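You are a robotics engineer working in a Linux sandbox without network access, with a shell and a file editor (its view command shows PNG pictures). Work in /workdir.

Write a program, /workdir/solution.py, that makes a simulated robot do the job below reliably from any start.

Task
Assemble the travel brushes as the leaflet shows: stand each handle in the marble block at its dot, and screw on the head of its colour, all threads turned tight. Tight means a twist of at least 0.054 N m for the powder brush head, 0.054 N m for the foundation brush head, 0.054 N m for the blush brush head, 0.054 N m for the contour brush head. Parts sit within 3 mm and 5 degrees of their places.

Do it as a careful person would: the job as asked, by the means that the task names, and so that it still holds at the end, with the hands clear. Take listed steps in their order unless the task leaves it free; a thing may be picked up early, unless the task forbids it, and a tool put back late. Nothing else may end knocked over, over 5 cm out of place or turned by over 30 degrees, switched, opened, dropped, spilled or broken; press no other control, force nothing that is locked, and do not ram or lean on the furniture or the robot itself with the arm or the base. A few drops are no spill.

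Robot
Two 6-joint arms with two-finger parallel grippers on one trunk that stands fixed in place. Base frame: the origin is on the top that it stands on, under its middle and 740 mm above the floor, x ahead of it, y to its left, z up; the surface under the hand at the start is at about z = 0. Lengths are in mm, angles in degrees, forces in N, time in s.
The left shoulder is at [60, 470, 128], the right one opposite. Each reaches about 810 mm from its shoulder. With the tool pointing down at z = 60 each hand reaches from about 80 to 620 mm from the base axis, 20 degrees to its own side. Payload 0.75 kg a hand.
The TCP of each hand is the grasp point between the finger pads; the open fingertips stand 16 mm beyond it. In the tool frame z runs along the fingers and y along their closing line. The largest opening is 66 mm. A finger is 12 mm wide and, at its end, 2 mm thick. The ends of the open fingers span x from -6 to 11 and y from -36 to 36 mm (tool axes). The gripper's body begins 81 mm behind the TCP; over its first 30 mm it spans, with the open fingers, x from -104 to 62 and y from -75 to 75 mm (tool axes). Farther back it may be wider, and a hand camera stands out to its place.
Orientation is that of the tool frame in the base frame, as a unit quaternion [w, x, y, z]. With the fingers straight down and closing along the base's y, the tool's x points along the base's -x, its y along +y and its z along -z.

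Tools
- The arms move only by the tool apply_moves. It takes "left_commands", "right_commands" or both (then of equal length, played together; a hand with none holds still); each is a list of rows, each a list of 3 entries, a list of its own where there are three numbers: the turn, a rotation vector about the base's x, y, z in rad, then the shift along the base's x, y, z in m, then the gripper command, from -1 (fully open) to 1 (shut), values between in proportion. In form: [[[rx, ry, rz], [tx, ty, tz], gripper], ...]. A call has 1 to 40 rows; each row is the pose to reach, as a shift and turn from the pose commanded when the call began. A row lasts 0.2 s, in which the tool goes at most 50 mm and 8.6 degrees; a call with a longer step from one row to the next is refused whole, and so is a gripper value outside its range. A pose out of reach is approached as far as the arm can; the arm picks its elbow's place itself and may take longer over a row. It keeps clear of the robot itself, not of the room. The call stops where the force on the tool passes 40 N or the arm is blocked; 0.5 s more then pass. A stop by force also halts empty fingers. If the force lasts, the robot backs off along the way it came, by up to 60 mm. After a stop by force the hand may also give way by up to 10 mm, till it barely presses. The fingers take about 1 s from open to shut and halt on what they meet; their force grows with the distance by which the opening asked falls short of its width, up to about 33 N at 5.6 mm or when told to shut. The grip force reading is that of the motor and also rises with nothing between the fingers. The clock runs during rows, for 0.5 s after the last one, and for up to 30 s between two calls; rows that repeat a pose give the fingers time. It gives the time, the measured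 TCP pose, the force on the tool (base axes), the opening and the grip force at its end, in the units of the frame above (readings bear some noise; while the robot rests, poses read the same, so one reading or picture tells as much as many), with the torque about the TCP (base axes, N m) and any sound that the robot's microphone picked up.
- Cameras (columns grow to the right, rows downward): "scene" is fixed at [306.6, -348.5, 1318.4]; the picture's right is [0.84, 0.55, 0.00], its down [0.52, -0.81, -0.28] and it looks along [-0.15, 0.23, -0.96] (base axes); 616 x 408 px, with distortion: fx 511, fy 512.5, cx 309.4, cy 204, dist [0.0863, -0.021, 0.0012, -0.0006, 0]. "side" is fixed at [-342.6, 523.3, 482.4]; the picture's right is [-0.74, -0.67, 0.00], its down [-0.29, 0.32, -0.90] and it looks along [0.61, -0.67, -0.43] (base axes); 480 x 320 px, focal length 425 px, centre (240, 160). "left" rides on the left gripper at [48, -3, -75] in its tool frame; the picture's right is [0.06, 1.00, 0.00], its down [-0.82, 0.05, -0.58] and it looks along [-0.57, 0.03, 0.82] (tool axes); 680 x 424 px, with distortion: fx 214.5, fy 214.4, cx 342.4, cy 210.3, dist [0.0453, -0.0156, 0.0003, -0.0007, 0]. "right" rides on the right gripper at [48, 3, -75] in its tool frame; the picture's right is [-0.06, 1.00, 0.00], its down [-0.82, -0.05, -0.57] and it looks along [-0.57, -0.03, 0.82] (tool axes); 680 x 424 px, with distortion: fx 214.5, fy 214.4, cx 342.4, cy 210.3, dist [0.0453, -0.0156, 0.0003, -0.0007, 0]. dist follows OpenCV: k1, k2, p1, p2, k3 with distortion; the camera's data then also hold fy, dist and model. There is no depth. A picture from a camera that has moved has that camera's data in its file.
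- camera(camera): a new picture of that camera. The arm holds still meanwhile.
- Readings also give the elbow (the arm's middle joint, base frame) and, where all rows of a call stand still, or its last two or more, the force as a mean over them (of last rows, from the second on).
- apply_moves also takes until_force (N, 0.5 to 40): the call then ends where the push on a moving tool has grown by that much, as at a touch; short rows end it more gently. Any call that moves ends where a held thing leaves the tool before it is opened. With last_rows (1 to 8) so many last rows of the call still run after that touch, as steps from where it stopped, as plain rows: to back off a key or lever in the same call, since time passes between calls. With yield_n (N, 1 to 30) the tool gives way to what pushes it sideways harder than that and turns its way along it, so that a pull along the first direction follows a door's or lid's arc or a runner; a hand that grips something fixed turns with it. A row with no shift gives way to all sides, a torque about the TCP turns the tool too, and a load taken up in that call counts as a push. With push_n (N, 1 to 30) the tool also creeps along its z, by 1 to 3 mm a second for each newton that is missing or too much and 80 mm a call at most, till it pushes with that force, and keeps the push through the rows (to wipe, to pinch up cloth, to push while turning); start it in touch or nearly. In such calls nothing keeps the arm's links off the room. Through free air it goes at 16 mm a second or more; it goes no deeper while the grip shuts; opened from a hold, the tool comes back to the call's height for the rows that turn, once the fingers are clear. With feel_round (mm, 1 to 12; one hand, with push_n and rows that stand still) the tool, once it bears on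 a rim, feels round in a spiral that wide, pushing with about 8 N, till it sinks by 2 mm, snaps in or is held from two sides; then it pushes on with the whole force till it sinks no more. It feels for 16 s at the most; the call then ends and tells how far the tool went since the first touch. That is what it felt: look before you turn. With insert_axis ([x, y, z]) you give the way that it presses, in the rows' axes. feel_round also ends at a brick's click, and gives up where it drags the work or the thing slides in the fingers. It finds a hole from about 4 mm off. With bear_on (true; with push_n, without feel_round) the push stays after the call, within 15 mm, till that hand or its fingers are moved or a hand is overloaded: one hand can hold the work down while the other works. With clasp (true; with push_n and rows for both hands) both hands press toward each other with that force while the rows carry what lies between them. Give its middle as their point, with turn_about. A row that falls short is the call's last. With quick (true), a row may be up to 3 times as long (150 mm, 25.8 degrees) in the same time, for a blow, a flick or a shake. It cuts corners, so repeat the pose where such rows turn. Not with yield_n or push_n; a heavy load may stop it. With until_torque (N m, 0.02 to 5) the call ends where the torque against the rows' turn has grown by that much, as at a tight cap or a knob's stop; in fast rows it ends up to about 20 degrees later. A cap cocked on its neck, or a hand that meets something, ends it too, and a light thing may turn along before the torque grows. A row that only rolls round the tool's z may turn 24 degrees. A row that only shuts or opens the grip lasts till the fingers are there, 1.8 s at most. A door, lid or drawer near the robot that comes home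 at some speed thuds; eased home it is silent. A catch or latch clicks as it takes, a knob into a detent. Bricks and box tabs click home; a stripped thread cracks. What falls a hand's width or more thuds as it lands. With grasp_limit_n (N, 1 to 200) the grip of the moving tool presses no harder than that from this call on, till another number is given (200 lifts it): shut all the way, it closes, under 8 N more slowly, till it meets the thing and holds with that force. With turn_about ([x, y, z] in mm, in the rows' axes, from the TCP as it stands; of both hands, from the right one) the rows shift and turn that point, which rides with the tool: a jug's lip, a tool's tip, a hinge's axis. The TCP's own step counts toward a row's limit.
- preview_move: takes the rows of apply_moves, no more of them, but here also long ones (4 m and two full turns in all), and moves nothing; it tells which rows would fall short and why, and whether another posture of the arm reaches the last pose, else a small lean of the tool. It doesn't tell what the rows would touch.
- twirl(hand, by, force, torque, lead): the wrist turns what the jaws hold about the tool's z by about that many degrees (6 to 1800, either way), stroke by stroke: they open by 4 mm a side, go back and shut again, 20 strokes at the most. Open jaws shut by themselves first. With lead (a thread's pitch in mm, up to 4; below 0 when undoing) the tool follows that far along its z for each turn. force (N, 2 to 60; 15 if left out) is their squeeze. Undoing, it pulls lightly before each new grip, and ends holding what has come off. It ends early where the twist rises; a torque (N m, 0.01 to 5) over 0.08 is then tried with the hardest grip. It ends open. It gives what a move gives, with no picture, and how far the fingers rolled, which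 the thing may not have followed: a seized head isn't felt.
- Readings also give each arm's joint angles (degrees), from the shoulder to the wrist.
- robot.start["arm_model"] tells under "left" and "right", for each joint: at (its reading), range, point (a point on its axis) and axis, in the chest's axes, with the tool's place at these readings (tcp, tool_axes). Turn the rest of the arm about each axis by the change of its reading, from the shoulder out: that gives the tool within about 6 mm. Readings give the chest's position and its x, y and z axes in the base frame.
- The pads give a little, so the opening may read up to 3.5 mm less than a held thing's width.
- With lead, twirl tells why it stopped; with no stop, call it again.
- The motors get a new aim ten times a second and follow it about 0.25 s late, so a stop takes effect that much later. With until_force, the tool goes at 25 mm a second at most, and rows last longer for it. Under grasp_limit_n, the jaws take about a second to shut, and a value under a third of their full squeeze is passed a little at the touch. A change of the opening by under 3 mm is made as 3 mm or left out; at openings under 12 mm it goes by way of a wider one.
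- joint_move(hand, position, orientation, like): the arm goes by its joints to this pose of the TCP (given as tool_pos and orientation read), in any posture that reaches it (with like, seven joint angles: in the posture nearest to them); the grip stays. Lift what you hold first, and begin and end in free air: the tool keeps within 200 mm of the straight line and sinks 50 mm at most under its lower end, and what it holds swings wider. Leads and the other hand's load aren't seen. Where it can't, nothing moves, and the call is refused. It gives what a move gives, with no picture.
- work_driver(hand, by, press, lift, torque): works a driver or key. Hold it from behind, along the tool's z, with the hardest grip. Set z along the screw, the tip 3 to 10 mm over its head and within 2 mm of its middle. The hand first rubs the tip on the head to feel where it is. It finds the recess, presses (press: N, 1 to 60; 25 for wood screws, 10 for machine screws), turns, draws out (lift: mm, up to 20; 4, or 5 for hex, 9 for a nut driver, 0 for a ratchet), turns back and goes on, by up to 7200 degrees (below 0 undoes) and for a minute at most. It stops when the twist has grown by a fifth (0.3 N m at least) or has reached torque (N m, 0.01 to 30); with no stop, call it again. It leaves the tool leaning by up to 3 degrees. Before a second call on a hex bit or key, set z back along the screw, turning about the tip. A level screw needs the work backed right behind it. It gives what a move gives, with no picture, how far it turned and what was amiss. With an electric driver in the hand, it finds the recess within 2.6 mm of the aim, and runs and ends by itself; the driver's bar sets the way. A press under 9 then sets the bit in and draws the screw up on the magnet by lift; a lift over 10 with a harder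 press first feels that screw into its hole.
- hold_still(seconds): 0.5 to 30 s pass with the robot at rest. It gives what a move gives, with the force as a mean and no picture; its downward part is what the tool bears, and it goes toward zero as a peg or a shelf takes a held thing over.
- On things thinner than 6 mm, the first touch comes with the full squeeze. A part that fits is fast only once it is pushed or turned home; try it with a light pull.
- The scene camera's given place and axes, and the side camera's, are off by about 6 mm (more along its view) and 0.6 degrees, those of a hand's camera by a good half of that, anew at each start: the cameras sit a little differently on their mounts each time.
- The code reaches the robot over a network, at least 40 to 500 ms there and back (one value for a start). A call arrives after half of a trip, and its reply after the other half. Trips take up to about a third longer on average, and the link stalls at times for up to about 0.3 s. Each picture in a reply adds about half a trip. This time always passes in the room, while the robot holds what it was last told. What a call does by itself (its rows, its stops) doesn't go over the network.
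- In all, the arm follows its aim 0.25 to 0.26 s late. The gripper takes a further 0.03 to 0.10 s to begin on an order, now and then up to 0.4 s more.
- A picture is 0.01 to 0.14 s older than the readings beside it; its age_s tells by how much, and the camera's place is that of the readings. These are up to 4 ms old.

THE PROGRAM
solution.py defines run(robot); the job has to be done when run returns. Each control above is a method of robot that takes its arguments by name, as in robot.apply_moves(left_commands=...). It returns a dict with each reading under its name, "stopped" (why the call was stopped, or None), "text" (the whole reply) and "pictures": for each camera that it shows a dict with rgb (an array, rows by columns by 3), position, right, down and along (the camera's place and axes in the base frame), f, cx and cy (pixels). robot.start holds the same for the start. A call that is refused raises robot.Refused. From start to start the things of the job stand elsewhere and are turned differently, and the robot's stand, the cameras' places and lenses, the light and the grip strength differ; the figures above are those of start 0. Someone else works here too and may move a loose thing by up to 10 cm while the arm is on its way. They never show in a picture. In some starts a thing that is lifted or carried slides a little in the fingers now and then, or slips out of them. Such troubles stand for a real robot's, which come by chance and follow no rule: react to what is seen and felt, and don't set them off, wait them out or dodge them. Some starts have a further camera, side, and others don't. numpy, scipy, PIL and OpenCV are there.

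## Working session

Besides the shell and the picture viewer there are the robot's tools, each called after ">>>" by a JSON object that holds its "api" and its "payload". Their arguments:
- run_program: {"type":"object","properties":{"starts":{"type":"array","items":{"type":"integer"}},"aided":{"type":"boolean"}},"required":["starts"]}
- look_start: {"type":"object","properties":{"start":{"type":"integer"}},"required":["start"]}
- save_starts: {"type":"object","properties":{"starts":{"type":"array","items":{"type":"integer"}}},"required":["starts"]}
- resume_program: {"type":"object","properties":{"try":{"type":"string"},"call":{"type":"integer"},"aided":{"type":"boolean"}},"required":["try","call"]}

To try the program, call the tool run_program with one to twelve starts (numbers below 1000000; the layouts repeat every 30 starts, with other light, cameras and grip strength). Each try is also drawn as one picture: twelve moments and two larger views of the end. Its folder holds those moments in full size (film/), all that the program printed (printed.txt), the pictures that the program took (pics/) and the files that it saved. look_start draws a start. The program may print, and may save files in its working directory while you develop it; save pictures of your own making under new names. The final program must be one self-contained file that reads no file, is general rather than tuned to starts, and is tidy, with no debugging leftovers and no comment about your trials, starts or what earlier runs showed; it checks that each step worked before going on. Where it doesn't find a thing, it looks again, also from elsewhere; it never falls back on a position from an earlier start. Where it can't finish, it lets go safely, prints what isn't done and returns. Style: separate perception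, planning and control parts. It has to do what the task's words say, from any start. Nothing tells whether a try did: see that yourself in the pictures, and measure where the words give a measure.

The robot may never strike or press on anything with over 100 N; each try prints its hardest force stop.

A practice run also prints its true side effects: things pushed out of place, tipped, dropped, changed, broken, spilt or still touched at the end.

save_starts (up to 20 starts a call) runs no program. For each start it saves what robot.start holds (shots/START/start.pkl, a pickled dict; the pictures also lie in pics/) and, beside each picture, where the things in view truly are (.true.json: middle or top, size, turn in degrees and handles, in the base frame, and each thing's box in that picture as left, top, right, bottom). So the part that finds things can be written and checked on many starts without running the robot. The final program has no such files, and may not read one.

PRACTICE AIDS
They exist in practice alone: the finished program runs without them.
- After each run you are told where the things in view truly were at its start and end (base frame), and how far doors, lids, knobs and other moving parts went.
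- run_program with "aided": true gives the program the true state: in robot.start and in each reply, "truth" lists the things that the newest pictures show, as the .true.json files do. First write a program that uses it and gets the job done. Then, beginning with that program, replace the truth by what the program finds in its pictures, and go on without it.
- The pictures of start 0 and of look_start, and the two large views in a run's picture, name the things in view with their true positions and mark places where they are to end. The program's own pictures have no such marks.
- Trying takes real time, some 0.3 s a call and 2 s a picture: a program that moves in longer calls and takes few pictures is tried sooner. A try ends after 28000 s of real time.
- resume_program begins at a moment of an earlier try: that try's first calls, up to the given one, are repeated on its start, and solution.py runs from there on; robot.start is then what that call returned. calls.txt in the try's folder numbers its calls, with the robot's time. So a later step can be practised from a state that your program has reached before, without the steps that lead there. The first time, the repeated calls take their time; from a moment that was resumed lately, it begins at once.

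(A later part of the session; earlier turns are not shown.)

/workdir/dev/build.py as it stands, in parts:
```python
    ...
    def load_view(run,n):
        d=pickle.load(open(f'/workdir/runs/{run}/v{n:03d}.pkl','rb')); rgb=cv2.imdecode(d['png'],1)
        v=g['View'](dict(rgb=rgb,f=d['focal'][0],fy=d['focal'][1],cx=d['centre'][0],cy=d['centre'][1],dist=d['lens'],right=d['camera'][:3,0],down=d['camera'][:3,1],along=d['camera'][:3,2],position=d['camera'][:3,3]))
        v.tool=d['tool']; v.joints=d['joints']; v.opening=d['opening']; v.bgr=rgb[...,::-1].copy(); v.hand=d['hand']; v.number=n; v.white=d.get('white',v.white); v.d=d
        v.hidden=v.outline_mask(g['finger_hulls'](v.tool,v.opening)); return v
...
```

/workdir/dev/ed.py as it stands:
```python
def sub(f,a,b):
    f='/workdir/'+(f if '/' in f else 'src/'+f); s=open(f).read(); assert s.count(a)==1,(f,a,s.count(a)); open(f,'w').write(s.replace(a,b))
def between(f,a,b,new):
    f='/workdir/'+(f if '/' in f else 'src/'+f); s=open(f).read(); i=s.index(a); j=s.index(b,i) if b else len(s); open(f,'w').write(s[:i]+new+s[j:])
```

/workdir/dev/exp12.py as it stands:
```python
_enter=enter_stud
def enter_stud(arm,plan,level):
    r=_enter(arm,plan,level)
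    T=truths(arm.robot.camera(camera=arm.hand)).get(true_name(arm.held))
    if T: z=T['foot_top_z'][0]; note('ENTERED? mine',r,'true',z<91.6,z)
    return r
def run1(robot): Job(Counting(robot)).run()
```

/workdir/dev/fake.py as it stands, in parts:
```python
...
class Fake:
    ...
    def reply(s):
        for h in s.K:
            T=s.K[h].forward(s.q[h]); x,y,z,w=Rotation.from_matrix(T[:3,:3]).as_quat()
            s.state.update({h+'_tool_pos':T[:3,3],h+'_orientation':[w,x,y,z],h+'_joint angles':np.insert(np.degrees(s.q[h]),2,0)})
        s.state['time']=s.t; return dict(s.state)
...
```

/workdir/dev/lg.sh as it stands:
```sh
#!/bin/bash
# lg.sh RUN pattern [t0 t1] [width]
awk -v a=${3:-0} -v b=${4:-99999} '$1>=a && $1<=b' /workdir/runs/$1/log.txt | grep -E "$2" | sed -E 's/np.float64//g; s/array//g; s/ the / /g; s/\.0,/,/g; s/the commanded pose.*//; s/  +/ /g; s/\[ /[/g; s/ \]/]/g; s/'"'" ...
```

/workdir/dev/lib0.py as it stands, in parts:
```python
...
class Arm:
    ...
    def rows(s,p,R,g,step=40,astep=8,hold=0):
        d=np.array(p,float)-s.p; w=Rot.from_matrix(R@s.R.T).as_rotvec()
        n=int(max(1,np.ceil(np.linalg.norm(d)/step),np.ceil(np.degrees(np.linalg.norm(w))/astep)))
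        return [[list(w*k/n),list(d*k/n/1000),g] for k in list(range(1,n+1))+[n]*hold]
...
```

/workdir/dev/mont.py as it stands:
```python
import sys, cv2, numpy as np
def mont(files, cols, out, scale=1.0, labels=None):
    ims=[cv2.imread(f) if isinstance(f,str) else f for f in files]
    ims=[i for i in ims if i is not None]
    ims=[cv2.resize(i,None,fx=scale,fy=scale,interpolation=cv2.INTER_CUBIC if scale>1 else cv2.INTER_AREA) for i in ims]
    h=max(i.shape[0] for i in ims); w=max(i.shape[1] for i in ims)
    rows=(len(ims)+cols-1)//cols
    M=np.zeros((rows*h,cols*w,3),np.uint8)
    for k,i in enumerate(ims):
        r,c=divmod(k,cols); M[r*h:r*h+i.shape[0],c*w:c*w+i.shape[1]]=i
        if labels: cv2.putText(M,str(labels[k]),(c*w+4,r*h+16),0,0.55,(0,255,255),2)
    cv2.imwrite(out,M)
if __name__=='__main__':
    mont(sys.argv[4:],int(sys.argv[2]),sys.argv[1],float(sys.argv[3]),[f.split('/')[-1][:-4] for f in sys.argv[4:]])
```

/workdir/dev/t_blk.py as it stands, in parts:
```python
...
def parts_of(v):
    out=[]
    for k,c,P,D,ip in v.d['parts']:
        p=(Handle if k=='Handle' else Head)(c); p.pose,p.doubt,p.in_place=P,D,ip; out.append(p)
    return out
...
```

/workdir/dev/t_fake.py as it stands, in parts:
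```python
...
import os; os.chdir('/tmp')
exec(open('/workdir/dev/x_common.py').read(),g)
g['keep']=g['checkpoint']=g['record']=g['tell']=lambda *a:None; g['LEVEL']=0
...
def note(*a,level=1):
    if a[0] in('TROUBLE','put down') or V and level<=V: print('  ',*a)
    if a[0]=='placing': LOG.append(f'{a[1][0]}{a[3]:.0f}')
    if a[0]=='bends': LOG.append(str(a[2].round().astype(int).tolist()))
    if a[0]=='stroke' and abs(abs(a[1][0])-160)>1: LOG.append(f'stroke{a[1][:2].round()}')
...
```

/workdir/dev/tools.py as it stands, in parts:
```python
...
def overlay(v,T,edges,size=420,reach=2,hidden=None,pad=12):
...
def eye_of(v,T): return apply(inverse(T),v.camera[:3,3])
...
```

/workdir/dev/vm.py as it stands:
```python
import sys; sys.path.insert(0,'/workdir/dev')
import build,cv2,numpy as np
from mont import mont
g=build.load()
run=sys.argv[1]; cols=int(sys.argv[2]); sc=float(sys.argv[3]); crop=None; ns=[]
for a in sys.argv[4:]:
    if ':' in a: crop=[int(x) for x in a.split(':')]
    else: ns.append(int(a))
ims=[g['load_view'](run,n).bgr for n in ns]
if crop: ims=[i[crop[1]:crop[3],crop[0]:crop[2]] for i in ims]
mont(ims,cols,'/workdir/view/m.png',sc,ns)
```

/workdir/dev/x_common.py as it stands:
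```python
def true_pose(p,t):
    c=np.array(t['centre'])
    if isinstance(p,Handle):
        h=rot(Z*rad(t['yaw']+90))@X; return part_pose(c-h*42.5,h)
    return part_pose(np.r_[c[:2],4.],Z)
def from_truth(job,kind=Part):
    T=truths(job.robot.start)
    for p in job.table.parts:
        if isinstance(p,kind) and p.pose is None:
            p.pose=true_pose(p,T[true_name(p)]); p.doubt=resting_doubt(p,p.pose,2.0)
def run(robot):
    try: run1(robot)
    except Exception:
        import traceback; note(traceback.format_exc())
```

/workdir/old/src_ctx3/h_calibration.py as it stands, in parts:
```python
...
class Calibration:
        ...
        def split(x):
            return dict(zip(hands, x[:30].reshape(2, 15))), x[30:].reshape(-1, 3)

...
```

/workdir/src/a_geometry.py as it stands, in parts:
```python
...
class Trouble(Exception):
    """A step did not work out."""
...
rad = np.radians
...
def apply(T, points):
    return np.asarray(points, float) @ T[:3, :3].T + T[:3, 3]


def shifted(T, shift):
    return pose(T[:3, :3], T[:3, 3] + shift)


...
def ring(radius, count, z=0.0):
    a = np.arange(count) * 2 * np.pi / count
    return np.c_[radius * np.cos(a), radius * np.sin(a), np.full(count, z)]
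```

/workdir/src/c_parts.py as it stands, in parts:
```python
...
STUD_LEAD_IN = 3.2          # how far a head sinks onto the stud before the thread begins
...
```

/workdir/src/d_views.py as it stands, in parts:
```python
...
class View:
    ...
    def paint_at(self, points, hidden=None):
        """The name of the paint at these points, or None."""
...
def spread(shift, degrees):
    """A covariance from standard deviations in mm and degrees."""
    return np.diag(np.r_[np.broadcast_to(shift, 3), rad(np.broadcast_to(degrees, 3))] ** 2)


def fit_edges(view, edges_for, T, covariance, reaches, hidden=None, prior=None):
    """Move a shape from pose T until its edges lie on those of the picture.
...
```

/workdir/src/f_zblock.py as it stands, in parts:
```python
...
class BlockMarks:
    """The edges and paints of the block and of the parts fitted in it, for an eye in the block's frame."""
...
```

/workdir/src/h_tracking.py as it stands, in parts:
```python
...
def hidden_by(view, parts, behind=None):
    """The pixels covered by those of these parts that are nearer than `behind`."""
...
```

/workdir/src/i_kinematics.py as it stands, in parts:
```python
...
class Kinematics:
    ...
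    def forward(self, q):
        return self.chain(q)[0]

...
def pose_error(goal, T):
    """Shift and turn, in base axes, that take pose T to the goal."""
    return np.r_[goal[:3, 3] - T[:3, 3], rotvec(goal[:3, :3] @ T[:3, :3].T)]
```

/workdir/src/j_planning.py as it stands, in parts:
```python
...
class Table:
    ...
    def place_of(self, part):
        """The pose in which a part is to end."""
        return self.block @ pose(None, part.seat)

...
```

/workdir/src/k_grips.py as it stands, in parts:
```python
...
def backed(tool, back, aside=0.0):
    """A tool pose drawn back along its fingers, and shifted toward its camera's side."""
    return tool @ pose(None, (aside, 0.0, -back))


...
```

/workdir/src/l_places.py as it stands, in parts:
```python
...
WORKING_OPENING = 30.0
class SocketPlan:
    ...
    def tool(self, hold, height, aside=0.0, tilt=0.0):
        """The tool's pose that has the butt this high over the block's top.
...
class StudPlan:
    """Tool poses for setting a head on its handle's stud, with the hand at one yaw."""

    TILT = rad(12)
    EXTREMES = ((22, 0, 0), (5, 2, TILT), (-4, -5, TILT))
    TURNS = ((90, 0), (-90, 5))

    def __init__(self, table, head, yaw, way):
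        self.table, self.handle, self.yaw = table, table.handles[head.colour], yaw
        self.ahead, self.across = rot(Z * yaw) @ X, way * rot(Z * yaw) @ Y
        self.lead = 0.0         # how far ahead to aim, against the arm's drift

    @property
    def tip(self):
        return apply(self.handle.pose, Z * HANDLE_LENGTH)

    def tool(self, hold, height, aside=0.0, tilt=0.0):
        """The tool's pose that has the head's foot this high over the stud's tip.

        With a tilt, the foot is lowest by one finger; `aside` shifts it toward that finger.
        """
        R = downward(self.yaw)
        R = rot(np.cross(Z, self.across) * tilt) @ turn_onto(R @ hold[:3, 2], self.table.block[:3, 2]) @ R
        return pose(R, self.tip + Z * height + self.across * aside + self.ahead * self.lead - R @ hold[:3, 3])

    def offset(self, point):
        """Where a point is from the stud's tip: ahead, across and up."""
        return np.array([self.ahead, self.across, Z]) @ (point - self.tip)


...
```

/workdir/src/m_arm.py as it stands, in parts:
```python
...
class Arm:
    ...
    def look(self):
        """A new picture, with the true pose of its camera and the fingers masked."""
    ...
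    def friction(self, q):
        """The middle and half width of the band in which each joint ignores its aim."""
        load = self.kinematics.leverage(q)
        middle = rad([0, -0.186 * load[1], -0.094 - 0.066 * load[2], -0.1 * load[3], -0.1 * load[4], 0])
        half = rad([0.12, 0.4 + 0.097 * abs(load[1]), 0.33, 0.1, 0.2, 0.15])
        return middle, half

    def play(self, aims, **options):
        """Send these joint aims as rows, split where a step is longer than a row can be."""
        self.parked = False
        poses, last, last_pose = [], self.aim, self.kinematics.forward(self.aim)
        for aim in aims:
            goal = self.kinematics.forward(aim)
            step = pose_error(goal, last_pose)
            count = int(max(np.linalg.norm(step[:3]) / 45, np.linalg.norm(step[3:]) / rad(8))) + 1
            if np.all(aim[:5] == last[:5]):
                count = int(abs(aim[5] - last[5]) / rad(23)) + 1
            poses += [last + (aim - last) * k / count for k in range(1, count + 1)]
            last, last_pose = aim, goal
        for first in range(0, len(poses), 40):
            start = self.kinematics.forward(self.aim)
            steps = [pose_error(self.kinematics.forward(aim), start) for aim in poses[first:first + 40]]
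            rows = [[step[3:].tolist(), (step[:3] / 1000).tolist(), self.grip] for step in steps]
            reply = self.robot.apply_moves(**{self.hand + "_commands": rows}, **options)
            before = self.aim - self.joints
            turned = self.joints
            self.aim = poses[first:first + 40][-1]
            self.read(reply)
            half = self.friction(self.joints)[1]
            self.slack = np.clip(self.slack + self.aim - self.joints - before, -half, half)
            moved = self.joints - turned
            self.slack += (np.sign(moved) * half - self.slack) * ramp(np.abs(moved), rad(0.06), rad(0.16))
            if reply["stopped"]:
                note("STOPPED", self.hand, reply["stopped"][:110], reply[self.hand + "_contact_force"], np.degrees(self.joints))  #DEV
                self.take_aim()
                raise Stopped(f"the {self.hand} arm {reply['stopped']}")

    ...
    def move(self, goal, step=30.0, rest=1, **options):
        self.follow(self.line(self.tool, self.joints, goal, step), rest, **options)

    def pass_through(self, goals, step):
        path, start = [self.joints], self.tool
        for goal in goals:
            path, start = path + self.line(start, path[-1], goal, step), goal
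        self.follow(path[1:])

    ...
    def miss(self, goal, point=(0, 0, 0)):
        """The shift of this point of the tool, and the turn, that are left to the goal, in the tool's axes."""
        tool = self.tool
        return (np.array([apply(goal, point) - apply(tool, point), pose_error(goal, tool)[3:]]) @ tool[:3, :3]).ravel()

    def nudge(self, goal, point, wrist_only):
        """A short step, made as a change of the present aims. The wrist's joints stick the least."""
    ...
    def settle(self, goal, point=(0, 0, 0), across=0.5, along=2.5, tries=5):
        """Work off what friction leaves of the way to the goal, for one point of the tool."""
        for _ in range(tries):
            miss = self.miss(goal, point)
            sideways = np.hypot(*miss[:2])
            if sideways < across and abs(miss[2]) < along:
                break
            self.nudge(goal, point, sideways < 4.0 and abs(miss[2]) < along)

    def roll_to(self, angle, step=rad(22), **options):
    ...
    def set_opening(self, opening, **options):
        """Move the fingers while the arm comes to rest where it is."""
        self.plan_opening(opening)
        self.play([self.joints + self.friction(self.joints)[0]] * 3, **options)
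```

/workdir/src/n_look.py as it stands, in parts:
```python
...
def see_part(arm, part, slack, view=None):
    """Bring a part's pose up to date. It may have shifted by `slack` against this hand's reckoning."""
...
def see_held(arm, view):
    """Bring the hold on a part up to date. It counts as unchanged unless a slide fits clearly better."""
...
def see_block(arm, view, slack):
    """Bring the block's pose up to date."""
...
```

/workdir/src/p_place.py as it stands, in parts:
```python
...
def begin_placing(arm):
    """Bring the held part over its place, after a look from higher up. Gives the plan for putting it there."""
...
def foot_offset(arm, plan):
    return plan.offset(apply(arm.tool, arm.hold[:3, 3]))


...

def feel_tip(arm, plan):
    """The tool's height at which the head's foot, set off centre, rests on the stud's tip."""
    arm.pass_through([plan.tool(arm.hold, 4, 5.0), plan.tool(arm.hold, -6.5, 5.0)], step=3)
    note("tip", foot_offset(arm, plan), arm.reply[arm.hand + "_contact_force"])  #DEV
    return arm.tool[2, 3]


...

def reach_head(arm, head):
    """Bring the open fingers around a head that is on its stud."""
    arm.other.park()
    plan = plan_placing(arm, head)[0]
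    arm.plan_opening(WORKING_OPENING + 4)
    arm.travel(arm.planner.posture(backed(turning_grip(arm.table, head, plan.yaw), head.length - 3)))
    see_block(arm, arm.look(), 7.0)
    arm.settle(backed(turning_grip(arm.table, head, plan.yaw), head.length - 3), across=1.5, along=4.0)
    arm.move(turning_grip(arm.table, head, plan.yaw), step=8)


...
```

>>> {"api": "run_program", "payload": {"starts": [30,39,31,41], "aided": true}}

```text
start 30: the program ran to its end; ended at 1062 s after 599 calls; force stops 0; side effects: none; picture: runs/027_start30/film.png
truly, at the start (base frame, mm): marble block middle [242.0, 30.0, 18.0], turned 1.0 degrees; pink brush handle middle [210.0, 181.0, 19.0], turned -75.0 degrees; teal brush handle middle [186.0, 268.0, 19.0], turned -75.0 degrees; black brush handle middle [221.0, 137.0, 19.0], turned -75.0 degrees; purple brush handle middle [198.0, 224.0, 19.0], turned -75.0 degrees; powder brush head middle [289.0, -361.0, 33.0], turned -91.0 degrees; foundation brush head middle [222.0, -279.0, 30.0], turned -91.0 degrees; blush brush head middle [292.0, -281.0, 29.0], turned -91.0 degrees; contour brush head middle [219.0, -359.0, 26.0], turned -91.0 degrees; leaflet middle [506.0, -124.0, 133.0], turned -84.0 degrees; handle tray middle [205.0, 203.0, 6.0], turned -75.0 degrees; brush head tray middle [255.0, -320.0, 6.0], turned -91.0 degrees; lilac pyjama shorts middle [289.0, 474.0, 33.0], its own corners (two of the hem, then the upper outer ends) [[279.0, 428.0, 1.0], [408.0, 437.0, 1.0], [407.0, 541.0, 5.0], [259.0, 567.0, 2.0]], the middle of its top edge [365.0, 494.0, 1.0], 18% lying open
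truly, at the end (base frame, mm): marble block middle [242.0, 30.0, 18.0], turned 1.0 degrees; pink brush handle middle [149.0, 29.0, 51.0], turned 179.0 degrees; teal brush handle middle [211.0, 30.0, 51.0], turned 179.0 degrees; black brush handle middle [273.0, 30.0, 51.0], turned 179.0 degrees; purple brush handle middle [335.0, 31.0, 51.0], turned 178.0 degrees; powder brush head middle [149.0, 29.0, 115.0], turned -31.0 degrees; foundation brush head middle [211.0, 30.0, 112.0], turned -62.0 degrees; blush brush head middle [273.0, 30.0, 111.0], turned 146.0 degrees; contour brush head middle [335.0, 31.0, 108.0], turned 175.0 degrees; lilac pyjama shorts middle [289.0, 474.0, 33.0], its own corners (two of the hem, then the upper outer ends) [[279.0, 428.0, 1.0], [408.0, 437.0, 1.0], [407.0, 541.0, 5.0], [259.0, 567.0, 2.0]], the middle of its top edge [365.0, 494.0, 1.0], 18% lying open; brush head tray middle [254.0, -321.0, 6.0], turned -91.0 degrees; handle tray middle [205.0, 203.0, 6.0], turned -75.0 degrees; leaflet middle [506.0, -124.0, 133.0], turned -84.0 degrees
All four brushes are assembled.

start 39: the program ran to its end; ended at 1442 s after 728 calls; force stops 1, the hardest at 44 N; side effects: none; picture: runs/027_start39/film.png
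truly, at the start (base frame, mm): marble block middle [217.0, -24.0, 18.0], turned 20.0 degrees; pink brush handle middle [217.0, 183.0, 19.0], turned -86.0 degrees; teal brush handle middle [211.0, 273.0, 19.0], turned -86.0 degrees; black brush handle middle [220.0, 138.0, 19.0], turned -86.0 degrees; purple brush handle middle [214.0, 228.0, 19.0], turned -86.0 degrees; powder brush head middle [294.0, -343.0, 33.0], turned -83.0 degrees; foundation brush head middle [215.0, -272.0, 30.0], turned -83.0 degrees; blush brush head middle [285.0, -263.0, 29.0], turned -83.0 degrees; contour brush head middle [225.0, -351.0, 26.0], turned -83.0 degrees; leaflet middle [503.0, -71.0, 133.0], turned -90.0 degrees; brush head tray middle [255.0, -307.0, 6.0], turned -83.0 degrees; handle tray middle [217.0, 205.0, 6.0], turned -86.0 degrees; lilac pyjama shorts middle [289.0, 474.0, 34.0], its own corners (two of the hem, then the upper outer ends) [[279.0, 428.0, 1.0], [408.0, 437.0, 1.0], [407.0, 541.0, 5.0], [259.0, 567.0, 2.0]], the middle of its top edge [365.0, 494.0, 1.0], 18% lying open
truly, at the end (base frame, mm): marble block middle [218.0, -23.0, 18.0], turned 20.0 degrees; pink brush handle middle [131.0, -55.0, 51.0], turned -160.0 degrees; teal brush handle middle [189.0, -34.0, 51.0], turned -161.0 degrees; black brush handle middle [248.0, -12.0, 51.0], turned -162.0 degrees; purple brush handle middle [306.0, 8.0, 51.0], turned -160.0 degrees; powder brush head middle [124.0, -2.0, 11.0], turned 104.0 degrees; foundation brush head middle [189.0, -34.0, 112.0], turned -52.0 degrees; blush brush head middle [248.0, -12.0, 111.0], turned -5.0 degrees; contour brush head middle [306.0, 8.0, 108.0], turned -4.0 degrees; lilac pyjama shorts middle [289.0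, 474.0, 34.0], its own corners (two of the hem, then the upper outer ends) [[279.0, 428.0, 1.0], [408.0, 437.0, 1.0], [407.0, 541.0, 5.0], [259.0, 567.0, 2.0]], the middle of its top edge [365.0, 494.0, 1.0], 18% lying open; brush head tray middle [256.0, -307.0, 6.0], turned -83.0 degrees; handle tray middle [217.0, 205.0, 6.0], turned -86.0 degrees; leaflet middle [503.0, -71.0, 133.0], turned -90.0 degrees
Trouble: row 6 steps farther than a row can; nothing moved.
Trouble: the fingers missed the pink head.
Trouble: no arm can take the pink head where it is.
Trouble: the pink head is not where it was.
Trouble: the left arm stopped in row 5 (left hand): the force on the tool passed its limit at 44 N (the readings are from after the stop); the commanded pose is now the measured one.
Trouble: no arm can take the pink head where it is.
Not done: the pink head.

start 31: the program ran to its end; ended at 1754 s after 883 calls; force stops 0; side effects: none; picture: runs/027_start31/film.png
truly, at the start (base frame, mm): marble block middle [252.0, -60.0, 18.0], turned 108.0 degrees; pink brush handle middle [275.0, 193.0, 19.0], turned -80.0 degrees; teal brush handle middle [260.0, 282.0, 19.0], turned -80.0 degrees; black brush handle middle [283.0, 149.0, 19.0], turned -80.0 degrees; purple brush handle middle [267.0, 238.0, 19.0], turned -80.0 degrees; powder brush head middle [354.0, -323.0, 33.0], turned -87.0 degrees; foundation brush head middle [281.0, -246.0, 30.0], turned -87.0 degrees; blush brush head middle [351.0, -243.0, 29.0], turned -87.0 degrees; contour brush head middle [285.0, -326.0, 26.0], turned -87.0 degrees; leaflet middle [526.0, -160.0, 133.0], turned -87.0 degrees; brush head tray middle [318.0, -285.0, 6.0], turned -87.0 degrees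; handle tray middle [273.0, 216.0, 6.0], turned -80.0 degrees; lilac pyjama shorts middle [339.0, 474.0, 34.0], its own corners (two of the hem, then the upper outer ends) [[329.0, 428.0, 1.0], [458.0, 437.0, 1.0], [457.0, 541.0, 5.0], [309.0, 567.0, 2.0]], the middle of its top edge [415.0, 494.0, 1.0], 18% lying open
truly, at the end (base frame, mm): marble block middle [252.0, -60.0, 18.0], turned 107.0 degrees; pink brush handle middle [280.0, -148.0, 51.0], turned -75.0 degrees; teal brush handle middle [261.0, -89.0, 51.0], turned -75.0 degrees; black brush handle middle [243.0, -30.0, 51.0], turned -75.0 degrees; purple brush handle middle [224.0, 29.0, 51.0], turned 106.0 degrees; powder brush head middle [280.0, -148.0, 115.0], turned 78.0 degrees; foundation brush head middle [261.0, -89.0, 112.0], turned 48.0 degrees; blush brush head middle [243.0, -30.0, 111.0], turned 79.0 degrees; contour brush head middle [224.0, 29.0, 108.0], turned 48.0 degrees; lilac pyjama shorts middle [339.0, 474.0, 34.0], its own corners (two of the hem, then the upper outer ends) [[329.0, 428.0, 1.0], [458.0, 437.0, 1.0], [457.0, 541.0, 5.0], [309.0, 567.0, 2.0]], the middle of its top edge [415.0, 494.0, 1.0], 18% lying open; brush head tray middle [316.0, -284.0, 6.0], turned -87.0 degrees; handle tray middle [273.0, 216.0, 6.0], turned -80.0 degrees; leaflet middle [526.0, -160.0, 133.0], turned -87.0 degrees
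Trouble: the purple head does not go onto its stud.
Trouble: the purple head does not go onto its stud.
Trouble: the purple head does not go onto its stud.
Trouble: the purple head does not go onto its stud.
All four brushes are assembled.

start 41: the program ran to its end; ended at 1249 s after 544 calls; force stops 0; side effects: none; picture: runs/027_start41/film.png
truly, at the start (base frame, mm): marble block middle [230.0, -13.0, 18.0], turned -168.0 degrees; pink brush handle middle [195.0, 189.0, 19.0], turned -94.0 degrees; teal brush handle middle [201.0, 279.0, 19.0], turned -94.0 degrees; black brush handle middle [191.0, 144.0, 19.0], turned -94.0 degrees; purple brush handle middle [198.0, 234.0, 19.0], turned -94.0 degrees; powder brush head middle [287.0, -359.0, 33.0], turned -97.0 degrees; foundation brush head middle [228.0, -271.0, 30.0], turned -97.0 degrees; blush brush head middle [297.0, -279.0, 29.0], turned -97.0 degrees; contour brush head middle [218.0, -350.0, 26.0], turned -97.0 degrees; leaflet middle [522.0, -29.0, 133.0], turned -79.0 degrees; brush head tray middle [257.0, -315.0, 6.0], turned -97.0 degrees; handle tray middle [198.0, 211.0, 6.0], turned -94.0 degrees
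truly, at the end (base frame, mm): marble block middle [230.0, -13.0, 18.0], turned -168.0 degrees; pink brush handle middle [321.0, 7.0, 51.0], turned -169.0 degrees; teal brush handle middle [260.0, -6.0, 51.0], turned -170.0 degrees; black brush handle middle [200.0, -19.0, 51.0], turned 10.0 degrees; purple brush handle middle [139.0, -33.0, 51.0], turned 9.0 degrees; powder brush head middle [321.0, 7.0, 115.0], turned 156.0 degrees; foundation brush head middle [260.0, -6.0, 112.0], turned 121.0 degrees; blush brush head middle [200.0, -19.0, 111.0], turned 155.0 degrees; contour brush head middle [139.0, -33.0, 108.0], turned 153.0 degrees; lilac pyjama shorts middle [289.0, 474.0, 34.0], its own corners (two of the hem, then the upper outer ends) [[279.0, 428.0, 1.0], [408.0, 437.0, 1.0], [407.0, 542.0, 5.0], [259.0, 567.0, 2.0]], the middle of its top edge [365.0, 494.0, 1.0], 18% lying open; brush head tray middle [255.0, -317.0, 6.0], turned -97.0 degrees; handle tray middle [198.0, 211.0, 6.0], turned -94.0 degrees; leaflet middle [522.0, -29.0, 133.0], turned -79.0 degrees
All four brushes are assembled.
```

```bash
cd /workdir && for s in 30 31 39 41; do echo == $s; grep -E "TILTDIFF|enter stud" runs/027_start$s/log.txt | python3 -c "
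import sys,re
for l in sys.stdin:
    a=[[float(y) for y in x.replace(',',' ').split()] for x in re.findall(r'\[(.*?)\]',l)]
    if 'TILT' in l: o='%s %s blk %4.1f %4.1f %4.1f hdl %4.1f %4.1f own %4.1f %4.1f'%(l.split()[0],l.split()[2][:4],*a[0],*a[1][:2],*a[2][:2])
    else: print(o,'| tip %s x %4.1f %4.1f y %4.1f %4.1f z %4.1f %4.1f s'%(l.split()[3],a[1][0],a[2][0],a[1][1],a[2][1],a[1][2],a[2][2]),l.split()[-1])
" | awk 'NR<=16'; done; bash dev/lg.sh 027_start39 'TROUBLE|ENTERED|STOPP|stroke|pick up|found' 690 1000
```

```text
== 30
417 teal blk  0.3  0.2  0.0 hdl  0.5 -0.3 own  1.1 -0.5 | tip -2.05 x  0.8  1.0 y  2.8 -4.2 z -0.4 -0.8 s -0.22
435 teal blk  0.1  0.2 -0.3 hdl -0.1 -0.6 own  1.0 -0.7 | tip -1.96 x -1.0  0.1 y  2.9 -2.7 z -0.3 -3.4 s 2.5
560 pink blk -0.1  0.3  0.5 hdl -0.3  0.4 own -0.5  0.0 | tip -2.5 x -0.1 -0.4 y  1.9 -4.1 z  0.1 -1.3 s -0.04
577 pink blk  0.0  0.4  0.1 hdl  0.3 -0.1 own  1.2 -0.7 | tip -1.89 x  0.7  0.8 y  2.5 -2.9 z  2.6 -1.0 s -0.34
593 pink blk  0.0  0.4 -0.5 hdl  0.9 -0.3 own  1.1 -0.7 | tip -1.24 x  0.4  1.3 y  2.3 -2.8 z  0.5 -0.9 s 2.77
753 purp blk  0.1 -0.2 -0.1 hdl -0.0  0.1 own -0.2 -0.1 | tip -0.58 x -2.5 -1.9 y  1.0 -5.2 z  3.9  1.3 s -0.2
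769 purp blk -0.1  0.0  0.2 hdl -0.3  0.1 own -0.2 -0.0 | tip -1.23 x  0.2 -0.7 y  1.5 -5.5 z  2.6  1.0 s -0.52
786 purp blk  0.3  0.2 -0.1 hdl -0.0  0.3 own -0.5 -0.2 | tip -1.16 x  0.6  0.8 y  1.2 -5.2 z  4.8  1.2 s 2.01
955 blac blk  0.3  0.1 -0.1 hdl  0.1  0.2 own -0.5 -0.0 | tip -2.05 x -0.3 -1.4 y  2.6 -4.8 z  0.4 -0.5 s -0.17
971 blac blk  0.2  0.2 -0.1 hdl -0.1  0.1 own -0.4 -0.1 | tip -2.18 x  0.1 -0.3 y  2.5 -0.1 z -1.1 -3.3 s 3.1
== 31
491 teal blk -0.0 -0.1  0.3 hdl  1.9 -0.8 own  1.6 -0.6 | tip -3.1 x  0.5 -1.0 y  2.8 -2.8 z -1.1 -4.9 s 3.99
634 pink blk -0.2  0.2  0.1 hdl  1.5 -0.7 own  1.5 -1.0 | tip -3.33 x -0.7 -1.5 y  2.1 -2.9 z -1.4 -3.6 s 3.66
783 purp blk  0.4  0.0  0.0 hdl  1.7 -0.7 own  1.1 -0.7 | tip -2.44 x  0.1 -1.5 y  1.5 -5.1 z  0.7 -0.6 s -0.3
804 purp blk  0.1  0.2  0.5 hdl  1.3 -0.5 own  1.1 -0.7 | tip -2.81 x  0.3 -0.5 y  2.0 -5.4 z  0.4 -1.0 s -0.31
825 purp blk  0.1  0.2  0.5 hdl  1.4 -0.8 own  1.2 -0.8 | tip -2.37 x  0.1 -2.0 y  2.3 -5.9 z  0.2 -0.3 s -0.56
844 purp blk -0.1  0.1  0.5 hdl  1.3 -0.6 own  1.0 -0.7 | tip -2.27 x  1.6  0.3 y  1.2 -5.7 z  1.0 -0.2 s -0.54
862 purp blk  0.0  0.4  0.4 hdl  1.4 -0.3 own  1.0 -0.8 | tip -2.4 x  1.5  0.2 y  1.6 -5.0 z -0.8 -0.4 s -0.58
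883 purp blk -0.0  0.1  0.6 hdl  1.4 -0.8 own  1.2 -1.0 | tip -2.15 x  0.7 -0.1 y  2.1 -5.1 z  1.2 -0.1 s -0.69
932 purp blk  0.2  0.2  0.2 hdl  1.7 -0.6 own  1.3 -1.0 | tip -2.2 x  0.3 -2.0 y  1.8 -5.6 z  0.4 -0.3 s -0.36
950 purp blk  0.3  0.1  0.2 hdl  1.6 -0.5 own  1.1 -0.6 | tip -2.07 x  0.2 -1.6 y  2.1 -6.0 z  1.5  0.2 s -0.64
970 purp blk -0.2 -0.0  0.4 hdl  1.1 -0.7 own  1.1 -0.7 | tip -1.6 x  1.1  0.1 y  2.1 -5.3 z  0.8  0.2 s -0.52
988 purp blk -0.0  0.2  0.3 hdl  1.3 -0.4 own  1.0 -0.6 | tip -1.94 x  1.4 -0.5 y  2.6 -6.5 z  1.0  0.4 s -0.74
1010 purp blk  0.1 -0.1 -0.4 hdl  1.4 -0.7 own  1.1 -0.7 | tip -1.03 x  0.9 -0.2 y  1.6 -5.0 z  1.1  0.5 s -0.31
1032 purp blk -0.2  0.1 -0.0 hdl  1.0 -0.7 own  1.1 -0.8 | tip -1.52 x  2.2  0.9 y  2.4 -5.7 z  1.6  0.7 s -0.8
1121 purp blk  0.1  0.0 -0.3 hdl  0.2 -0.5 own  1.1 -0.7 | tip -1.88 x -0.6 -1.8 y  1.9 -6.2 z  2.2  0.3 s -0.55
1143 purp blk  0.0  0.0  0.2 hdl  1.4 -0.6 own  1.0 -0.7 | tip -1.79 x  1.2 -0.9 y  2.0 -4.3 z -0.1 -0.4 s -0.26
== 39
430 teal blk -0.1  0.3 -0.1 hdl  1.7 -0.4 own  1.4 -0.8 | tip -3.11 x  0.4  2.4 y  1.5 -3.9 z -1.9 -2.3 s 0.04
448 teal blk -0.1  0.4 -0.3 hdl  1.5 -0.5 own  1.3 -0.8 | tip -2.93 x  0.2 -0.4 y  1.4 -5.5 z -0.7 -2.5 s 0.56
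462 teal blk  0.3  0.5 -0.3 hdl  1.8 -0.4 own  1.1 -0.8 | tip -3.61 x -0.3 -0.1 y  1.7 -4.0 z -1.9 -4.1 s 2.96
607 pink blk  0.0  0.5  0.1 hdl  1.2 -0.2 own  0.9 -0.8 | tip -1.51 x -0.2  1.1 y  1.9 -5.4 z -0.5 -2.7 s 2.41
1174 purp blk -0.1  0.6 -0.9 hdl  1.4  0.3 own  1.1 -0.5 | tip -3.6 x  1.0  2.2 y  0.1 -4.3 z -4.9 -5.7 s 3.09
1333 blac blk  0.1  0.5 -0.3 hdl  1.4 -0.3 own  1.2 -0.4 | tip -3.48 x  0.3  2.2 y  0.9 -4.3 z -4.8 -5.9 s 3.75
== 41
587 teal blk  0.1  0.3  0.2 hdl  2.0 -0.5 own  1.2 -0.7 | tip -1.63 x  0.6 -0.5 y  3.1 -4.1 z -1.9 -3.0 s 3.78
752 pink blk  0.2 -0.2 -0.6 hdl -0.6 -0.3 own -0.3 -0.0 | tip -2.14 x -0.7  0.0 y  2.0 -5.0 z  1.8 -0.7 s -0.08
771 pink blk  0.1 -0.5 -0.5 hdl  0.1 -0.2 own -0.1 -0.2 | tip -2.05 x -1.4 -0.6 y  1.9 -4.0 z  1.8 -0.6 s -0.37
791 pink blk -0.1 -0.3 -0.4 hdl  0.1 -0.2 own -0.1 -0.4 | tip -2.24 x  0.0 -0.9 y  3.2 -3.5 z -0.1 -2.5 s 2.59
954 purp blk -0.1 -0.6 -0.4 hdl  0.2 -0.3 own -0.2  0.1 | tip -2.27 x -1.0 -0.3 y  2.7 -2.9 z  0.6 -1.5 s -0.35
977 purp blk  0.1 -0.0  0.2 hdl  0.1  0.1 own -0.6  0.5 | tip -2.51 x -0.7 -0.2 y  2.3 -3.8 z -0.9 -2.7 s 3.0
1122 blac blk -0.2  0.3 -0.2 hdl -0.1  0.4 own -0.2  0.0 | tip -1.5 x -0.9 -0.1 y  2.4 -3.9 z -0.1 -3.4 s 3.62
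691 found purple head [220.6 -354.26 24.47] [0. -0. 1.] 0.8 0.92
782 found pink head [121.97 -4.88 10.33] [-0.96 -0.27 0.11] 0.86 0.73
782 TROUBLE no arm can take pink head where it is [fit, fetch, pick_up]
804 found black head [282.88 -266.27 25.54] [0. -0.01 1.] 0.84 0.94
808 found purple head [220.52 -354.17 24.57] [0. -0. 1.] 0.86 0.92
870 found pink head [127.25 11.81 11.83] [-0.95 0.32 -0.05] 0.61 0.7
870 pick up left pink head 7.0
879 TROUBLE pink head is not where it was [fit, fetch, pick_up, take_lying, recognise]
898 found black head [282.97 -266.01 25.48] [-0. -0.01 1.] 0.84 0.86
903 found purple head [220.37 -354.57 24.52] [0. -0. 1.] 0.87 0.92
995 found pink head [123.36 3.89 12.41] [-1. -0.01 -0.01] 1.0 0.63
995 pick up left pink head 14.0
```

```bash
cd /workdir; bash dev/lg.sh 027_start39 'TROUBLE|ENTERED|STOPP|stroke|enter stud|nudge|in place|block|TRUE|resist' 605 690 170; grep -n -i -B2 "refus" runs/027_start39/calls.txt | cut -c1-260 | head
```

```text
606 block (121, 0.79, ([0.14, -0.27, 0.15, 0.05, -0.21, -0.03]), ([213.91, -28.05, 35.74])) [118, 118, 121, 118]
607 block (107, 0.73, ([-0.69, 0.03, -0.33, -0.27, 0.24, 0.17]), ([213.25, -28.25, 35.41])) [105, 105, 104, 107]
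607 TILTDIFF pink block [0.02 0.45 0.06] handle [1.17 -0.24 0.09] own [0.91 -0.81 0.06]
610 nudge right w [-1.02 0.52 -1.23] [0.27 0.13 -1.22 0.25 0.42 -0.12]
616 enter stud -1.51 [0.29 1.83 4.33] [-0.18 1.95 -0.5] [1.1 -5.44 -2.71] [-0.45 -1.52 -3.91] [-2.3, -12.5, 1.7] SUNK 2.41
616 ENTERED? mine True true False 92.0
618 block (125, 0.82, ([0.69, -0.24, 0.65, 0.22, 0.01, -0.18]), ([213.98, -28.25, 36.06])) [124, 124, 125, 119]
622 TROUBLE fingers missed pink head [fit, screw_tight, stroke, grip_to_turn]
642 find block (151, 0.9263803680981595, ([214.5 , -25.18, 37.03]))
644 block (177, 0.96, ([1.71, -3.32, 0.57, 0.3 , -0.2 , -0.71]), ([217.22, -27.73, 37.63])) [175, 175, 177, 174]
644 in place? pink head 5.27 0.23 None [(-0.5, 0.12), (5.3, 0.23)]
653 block (123, 0.88, ([-3.93, 2.21, -1.22, -0.15, 0.21, 0.91]), ([212.79, -26.9 , 36.38])) [123, 122, 120, 122]
653 in place? pink head -2.43 0.19 None [(-2.4, 0.19), (1.6, 0.14)]
661 block (160, 0.9, ([2.46, -2. , 0.36, -0.03, 0.02, -0.47]), ([215.78, -27.96, 36.76])) [160, 160, 160, 159]
661 in place? pink head 0.92 0.12 None [(0.9, 0.12), (2.8, 0.08)]
669 block (125, 0.86, ([-2.32, 2.56, -0.08, 0.48, 0.24, 0.12]), ([212.75, -26.3 , 36.67])) [124, 125, 122, 124]
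669 in place? pink head 0.74 0.11 None [(0.7, 0.11), (1.7, 0.08)]
```

```bash
cd /workdir && grep -B6 -A3 "TROUBLE row" runs/027_start39/log.txt | cut -c1-200; bash dev/lg.sh 027_start39 'TROUBLE|STOPP|pick up|found|follow|route|grip' 990 1110 170 | head -24; python3 dev/vm.py 027_start39 2 1 $(grep -B3 "pink head is not where" runs/027_start39/log.txt | grep -o "view [0-9]*" | cut -d' ' -f2) $(grep -B8 "STOPPED" runs/027_start39/log.txt | grep -o "view [0-9]*" | cut -d' ' -f2 | tail -1)
```

```text
226   route left 32 32.0 [np.float64(45.5), np.float64(44.5)] [ 62.61  17.88 108.33 138.2   42.81  28.89]
239   view 41 left [239.64 -80.22 220.66] 14.9
239  follow the purple handle 0.36/0.08 raw [ 0.1   0.11  0.06 -0.08 -0.03 -0.01] at [239.63 -90.6  199.39] sd [1.   0.14 0.35]
239  follow the purple handle 0.81/0.30 raw [-9.93  0.15 -5.68 -0.1  -9.23  0.  ] at [239.71 -97.16 194.97] sd [1.49 0.15 0.57]
239  SWUNG 0.76 0.85
239  hold  [-16.94  -0.11   4.99] [45.24  0.14 35.17] 0.85
239  TROUBLE row 6 steps farther than a row can; nothing moved ['succeeds', 'fit', 'fetch', 'hand_over', 'settle', 'nudge', 'play', 'call', '_answer']
243   route left 20 22.0 [np.float64(44.7), np.float64(52.7)] [ 20.16 -13.56 107.75  -0.41  85.41  -2.96]
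248   route right 10 12.0 [np.float64(129.4), np.float64(167.5)] [ 55.6    1.8   83.68  16.58  84.43 -54.88]
253   view 42 right [ 246.01 -113.9   255.91] 30.0
995 found pink head [123.36 3.89 12.41] [-1. -0.01 -0.01] 1.0 0.63
995 pick up left pink head 14.0
995 route left 34 35.0 [(113.9), (4.8)] [86.55 25.86 84.53 -15.24 69.23 88.92]
1004 follow pink head 1.00/0.46 raw [-10.2 -2.8 -2.22 2.53 -0.44 -0.] at [153.67 1.29 3.54] sd [2.6 0.25 1.37]
1006 follow pink head 1.00/0.43 raw [4.29 0.19 2.47 0.32 -0.03 0.01] at [152.09 1.47 5.91] sd [1.75 0.21 0.99]
1008 STOPPED left stopped in row 5 (left hand): force on tool passed its limit at 44 N (the readings are from after [-1, 4.1, -1.5] [85.75 27.74 86.42 -16.1 62.8 92.01]
1008 TROUBLE left arm stopped in row 5 (left hand): force on tool passed its limit at 44 N (the readings are from after stop); commanded pose is now measured one [fit, fe
1010 route left 20 20.0 [(17.8), (52.7)] [20.16 -13.56 107.75 -0.41 85.41 -2.96]
1015 route right 10 12.0 [(129.7), (127.6)] [55.9 2.4 82.68 16.53 84.79 -54.58]
1020 route right 6 8.0 [(125.4), (50.6)] [77.33 -5.37 110.28 10.04 52.69 -16.23]
1023 route right 15 17.0 [(46.0), (101.9)] [17.61 -28.98 131.21 26.68 70.48 -79.61]
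1027 found black head [282.96 -265.95 25.27] [-0. -0.01 1.] 0.82 0.91
1027 route right 9 11.0 [(98.6), (104.1)] [30.52 4.07 97.11 16.59 91.36 -141.64]
1032 found purple head [220.36 -354.3 24.36] [0. -0. 1.] 0.74 0.89
1032 route right 15 17.0 [(100.2), (67.4)] [55.97 0.09 104.01 18.59 57.02 -40.8]
1036 route right 10 12.0 [(69.4), (129.0)] [19.08 -13.5 106.81 4.74 85.66 -2.12]
1040 route left 22 24.0 [(52.7), (117.8)] [64.13 16.28 83.02 -9.92 100.19 150.8]
1045 route left 5 7.0 [(117.6), (54.6)] [82.62 24.65 70.17 -3.23 106.67 169.16]
1047 route left 25 27.0 [(56.9), (52.7)] [20.16 -13.56 107.75 -0.41 85.41 -2.96]
1053 route right 16 18.0 [(129.9), (150.2)] [-13.1 -6.2 111.15 26.53 79.46 -109.07]
1057 route right 16 18.0 [(147.5), (129.0)] [19.08 -13.5 106.81 4.74 85.66 -2.12]
1062 route left 19 21.0 [(53.0), (107.3)] [38.15 8.07 94.59 -17.48 90.93 126.56]
1066 route left 19 21.0 [(106.0), (52.7)] [20.16 -13.56 107.75 -0.41 85.41 -2.96]
1072 route right 9 11.0 [(129.9), (60.0)] [42.42 20.09 76.75 21.64 67.72 -52.99]
```

View /workdir/view/m.png

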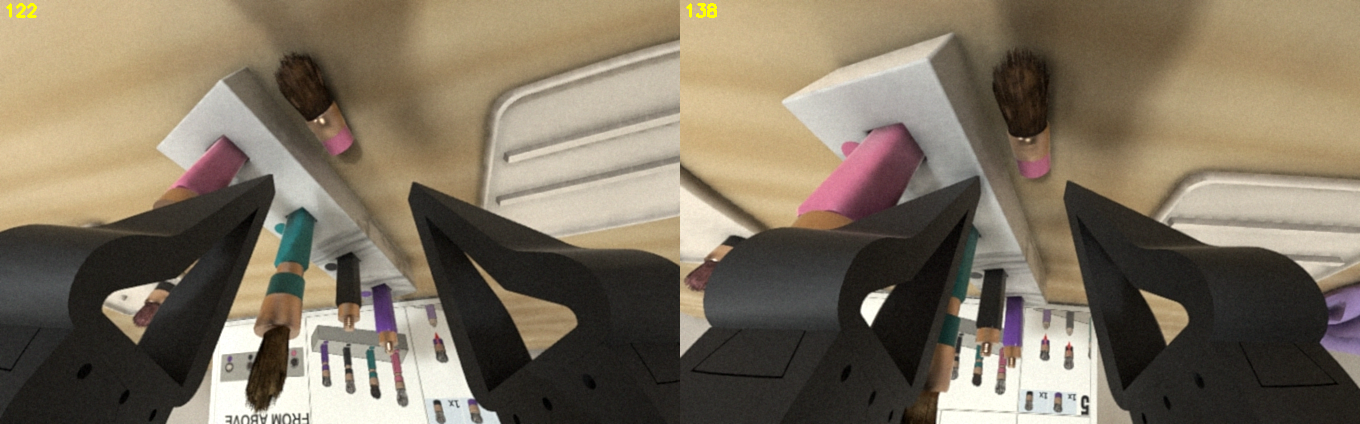

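```bash
cd /workdir && grep -c -E "SWUNG" runs/02[5-7]*/log.txt | grep -v ":0" | tr '\n' ' '; echo; grep -h -E "hold SLID" runs/02[67]*/log.txt | wc -l;  grep -h -E "  hold " runs/02[67]*/log.txt | wc -l; bash dev/lg.sh 026_start44 'found|follow|TROUBLE' 385 440; bash dev/lg.sh 026_start38 'view|block' 262 272; cat > /tmp/e4.py <<'E'
import sys; sys.path.insert(0,'/workdir/dev')
from ed import *
f='p_place.py'
between(f,'def feel_tip(','def reach_head(','''def bear_down(arm, plan, depth, aside=0.0):
    """Aim the upright head this deep, circling a little to shake off friction. Gives the tool's height."""
    near, goal = plan.tool(arm.hold, 1.5 - depth, aside), plan.tool(arm.hold, -depth, aside)
    arm.pass_through([near, *(shifted(near, step) for step in ring(1.8, 5)), near, goal], step=2.5)
    return arm.tool[2, 3]


def feel_tip(arm, plan):
    """Press the head's foot, set off centre, on the stud's tip. Gives the depth to aim at, and the tool's height."""
    arm.pass_through([plan.tool(arm.hold, 4, plan.OFF_CENTRE), plan.tool(arm.hold, -3, plan.OFF_CENTRE)], step=3)
    log = [foot_offset(arm, plan)[2]]  #DEV
    for depth in (6, 9, 12):
        before = arm.tool[2, 3]
        arm.move(plan.tool(arm.hold, -depth, plan.OFF_CENTRE), step=3)
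        log += [foot_offset(arm, plan)[2]]  #DEV
        if before - arm.tool[2, 3] < 1.3:
            break
    level = bear_down(arm, plan, depth, plan.OFF_CENTRE)
    note("tip", foot_offset(arm, plan), depth, np.array(log), arm.reply[arm.hand + "_contact_force"])  #DEV
    return depth, level


def enter_stud(arm, plan, depth, tip_level):
    """Touch the stud with the tilted foot, draw the foot across until its bore has caught the stud, and right it."""
    hold, tilt = arm.hold, plan.TILT
    tip = tip_level - plan.tool(hold, 0)[2, 3]
    arm.move(plan.tool(hold, tip + 7, 2.5, tilt), step=6)
    arm.settle(plan.tool(hold, tip + 7, 2.5, tilt), hold[:3, 3], across=0.8, along=3.0, tries=3)
    log = [foot_offset(arm, plan)]  #DEV
    arm.move(plan.tool(hold, 0.5 - depth, 2.5, tilt), step=2.5)
    drift = foot_offset(arm, plan)[0]
    log += [foot_offset(arm, plan)]  #DEV
    arm.move(plan.tool(hold, -0.5 - depth, -7, tilt), step=1.2)
    log += [foot_offset(arm, plan)]  #DEV
    arm.pass_through([plan.tool(hold, -1 - depth, -1, tilt / 2), plan.tool(hold, -1.7 - depth)], step=1.2)
    plan.lead -= 0.5 * drift
    for _ in range(3):
        share = (tip_level - bear_down(arm, plan, depth + STUD_LEAD_IN)) / STUD_LEAD_IN
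        note("enter stud", tip, *log, foot_offset(arm, plan), arm.reply[arm.hand + "_contact_force"], "SUNK", share * STUD_LEAD_IN)  #DEV
        if not 0.4 < share < 0.85:
            break
    return share > 0.68


def set_head(arm, head):
    plan = begin_placing(arm)
    for _ in range(6):
        depth, tip_level = feel_tip(arm, plan)
        arm.pass_through([plan.tool(arm.hold, 8, 4.0), backed(plan.tool(arm.hold, 14), 0, -12)], step=6)
        view = arm.look()
        see_held(arm, view)
        see_block(arm, view, 1.5)
        plan.handle.doubt = spread([0.6, 0.6, 0.3], [0.4, 0.4, 2.0])
        see_part(arm, plan.handle, 0.1, view)
        if enter_stud(arm, plan, depth, tip_level):
            head.in_place, head.turned = True, 0.0
            arm.set_opening(WORKING_OPENING)
            arm.held, head.pose = None, arm.table.place_of(head)
            return
    raise Trouble(f"{head} does not go onto its stud")


''')
sub('l_places.py','''    EXTREMES = ((22, 0, 0), (5, 2, TILT), (-4, -5, TILT))
''','''    OFF_CENTRE = 6.5            # at this offset the stud meets the foot beside its bore
    EXTREMES = ((22, 0, 0), (5, 2, TILT), (-4, -5, TILT))
''')
f='m_arm.py'
between(f,'    def play(self','            start = self.kinematics.forward(self.aim)','''    def split(self, start, end):
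        """Joint aims from one to another, no farther apart than a row can go."""
        step = pose_error(self.kinematics.forward(end), self.kinematics.forward(start))
        if np.all(end[:5] == start[:5]):
            short = abs(end[5] - start[5]) < rad(23)
        else:
            short = np.linalg.norm(step[:3]) < 47 and np.linalg.norm(step[3:]) < rad(8.3)
        return [end] if short else self.split(start, (start + end) / 2) + self.split((start + end) / 2, end)

    def play(self, aims, **options):
        """Send these joint aims as rows."""
        self.parked = False
        poses = [aim for start, end in zip([self.aim, *aims], aims) for aim in self.split(start, end)]
        for first in range(0, len(poses), 40):
''')
sub(f,'''                break
            self.nudge(goal, point, sideways < 4.0 and abs(miss[2]) < along)''','''                break
            if np.linalg.norm(miss[:3]) > 20 or np.linalg.norm(miss[3:]) > rad(10):
                self.move(goal)
            else:
                self.nudge(goal, point, sideways < 4.0 and abs(miss[2]) < along)''')
E
python3 /tmp/e4.py; sed -i 's/def enter_stud(arm,plan,level):/def enter_stud(arm,plan,*a):/; s/_enter(arm,plan,level)/_enter(arm,plan,*a)/' dev/exp12.py; cd dev; python3 t_fake.py 7
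```

```text
runs/025_start13/log.txt:1 runs/025_start20/log.txt:1 runs/025_start28/log.txt:1 runs/025_start3/log.txt:1 runs/026_start32/log.txt:1 runs/026_start35/log.txt:1 runs/026_start40/log.txt:1 runs/027_start39/log.txt:1 
67
930
390 found black handle [182.13 129.97 19.17] [1. 0.02 -0.] 1.0 0.95
400 follow black handle 0.00/0.23 raw [14.2 15.84 -8.65 1.9 -1.21 0.24] at [131.03 113.18 32.13] sd [2.67 0.29 0.61]
400 TROUBLE black handle is not where it was [fit, fetch, pick_up, take_lying, recognise, see_part]
425 found black handle [152.27 184.64 19.97] [0.89 -0.46 -0.02] 0.66 0.93
267 view 46 right [189.41 74.26 172.9] 15.0
267 block (47, 0.9, ([-0.58, -0.19, -0.61, -0.16, -0.1 , -0.35]), ([276.04, 21.1 , 35.08])) [47, 47, 47, 47]
269 view 47 right [189.47 74.57 126.32] 15.0
269 block None [None, None, None, None]
269 TROUBLE block is not where it was [fit, stand_handle, begin_placing, see_block]
7 sim 681 cpu 10 True [65, 55] r90 [59, 75] r-90 [68, 94] r-90 [68, 66] r90 [50, 69] r90 [37, 56] r90 [59, 83] r90 [56, 75] r90
```

```bash
cd /workdir && cat dev/x_common.py dev/exp12.py > dev/x.py; python3 dev/build.py dev/x.py; cd dev; python3 - <<'E'
from t_blk import *
ims=[]
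for run,n in (('026_start38',46),('026_start38',47)):
    v=load_view(run,n); parts=parts_of(v); block=v.d['block']; fitted=[p for p in parts if p.in_place]; hidden=hidden_by(v,[p for p in parts if not p.in_place])
    m=BlockMarks(eye_of(v,block),fitted); f=fit_edges(v,lambda e:m.edges,block,spread(7,[1,1,2]),[5,3,2,2],hidden); print(f.in_sight,f.matched,[(c,v.paint_at(apply(f.pose,p),hidden)) for c,p in m.paints])
    ims.append(overlay(v,f.pose,m.edges,500,2,hidden))
mont(ims,2,'/workdir/view/m.png',1,[46,47])
E
bash lg.sh 026_start38 'placing|bends' 240 330
```

```text
52 47 [('pink', None), ('teal', None), ('black', None), ('purple', 'purple'), ('teal', None), ('pink', None)]
40 34 [('pink', None), ('teal', None), ('black', None), ('purple', None), ('teal', None), ('pink', None)]
263 placing right purple handle 0.0
269 TROUBLE block is not where it was [fit, stand_handle, begin_placing, see_block]
285 bends purple handle [104.12 55.54]
292 placing right purple handle -90.0
```

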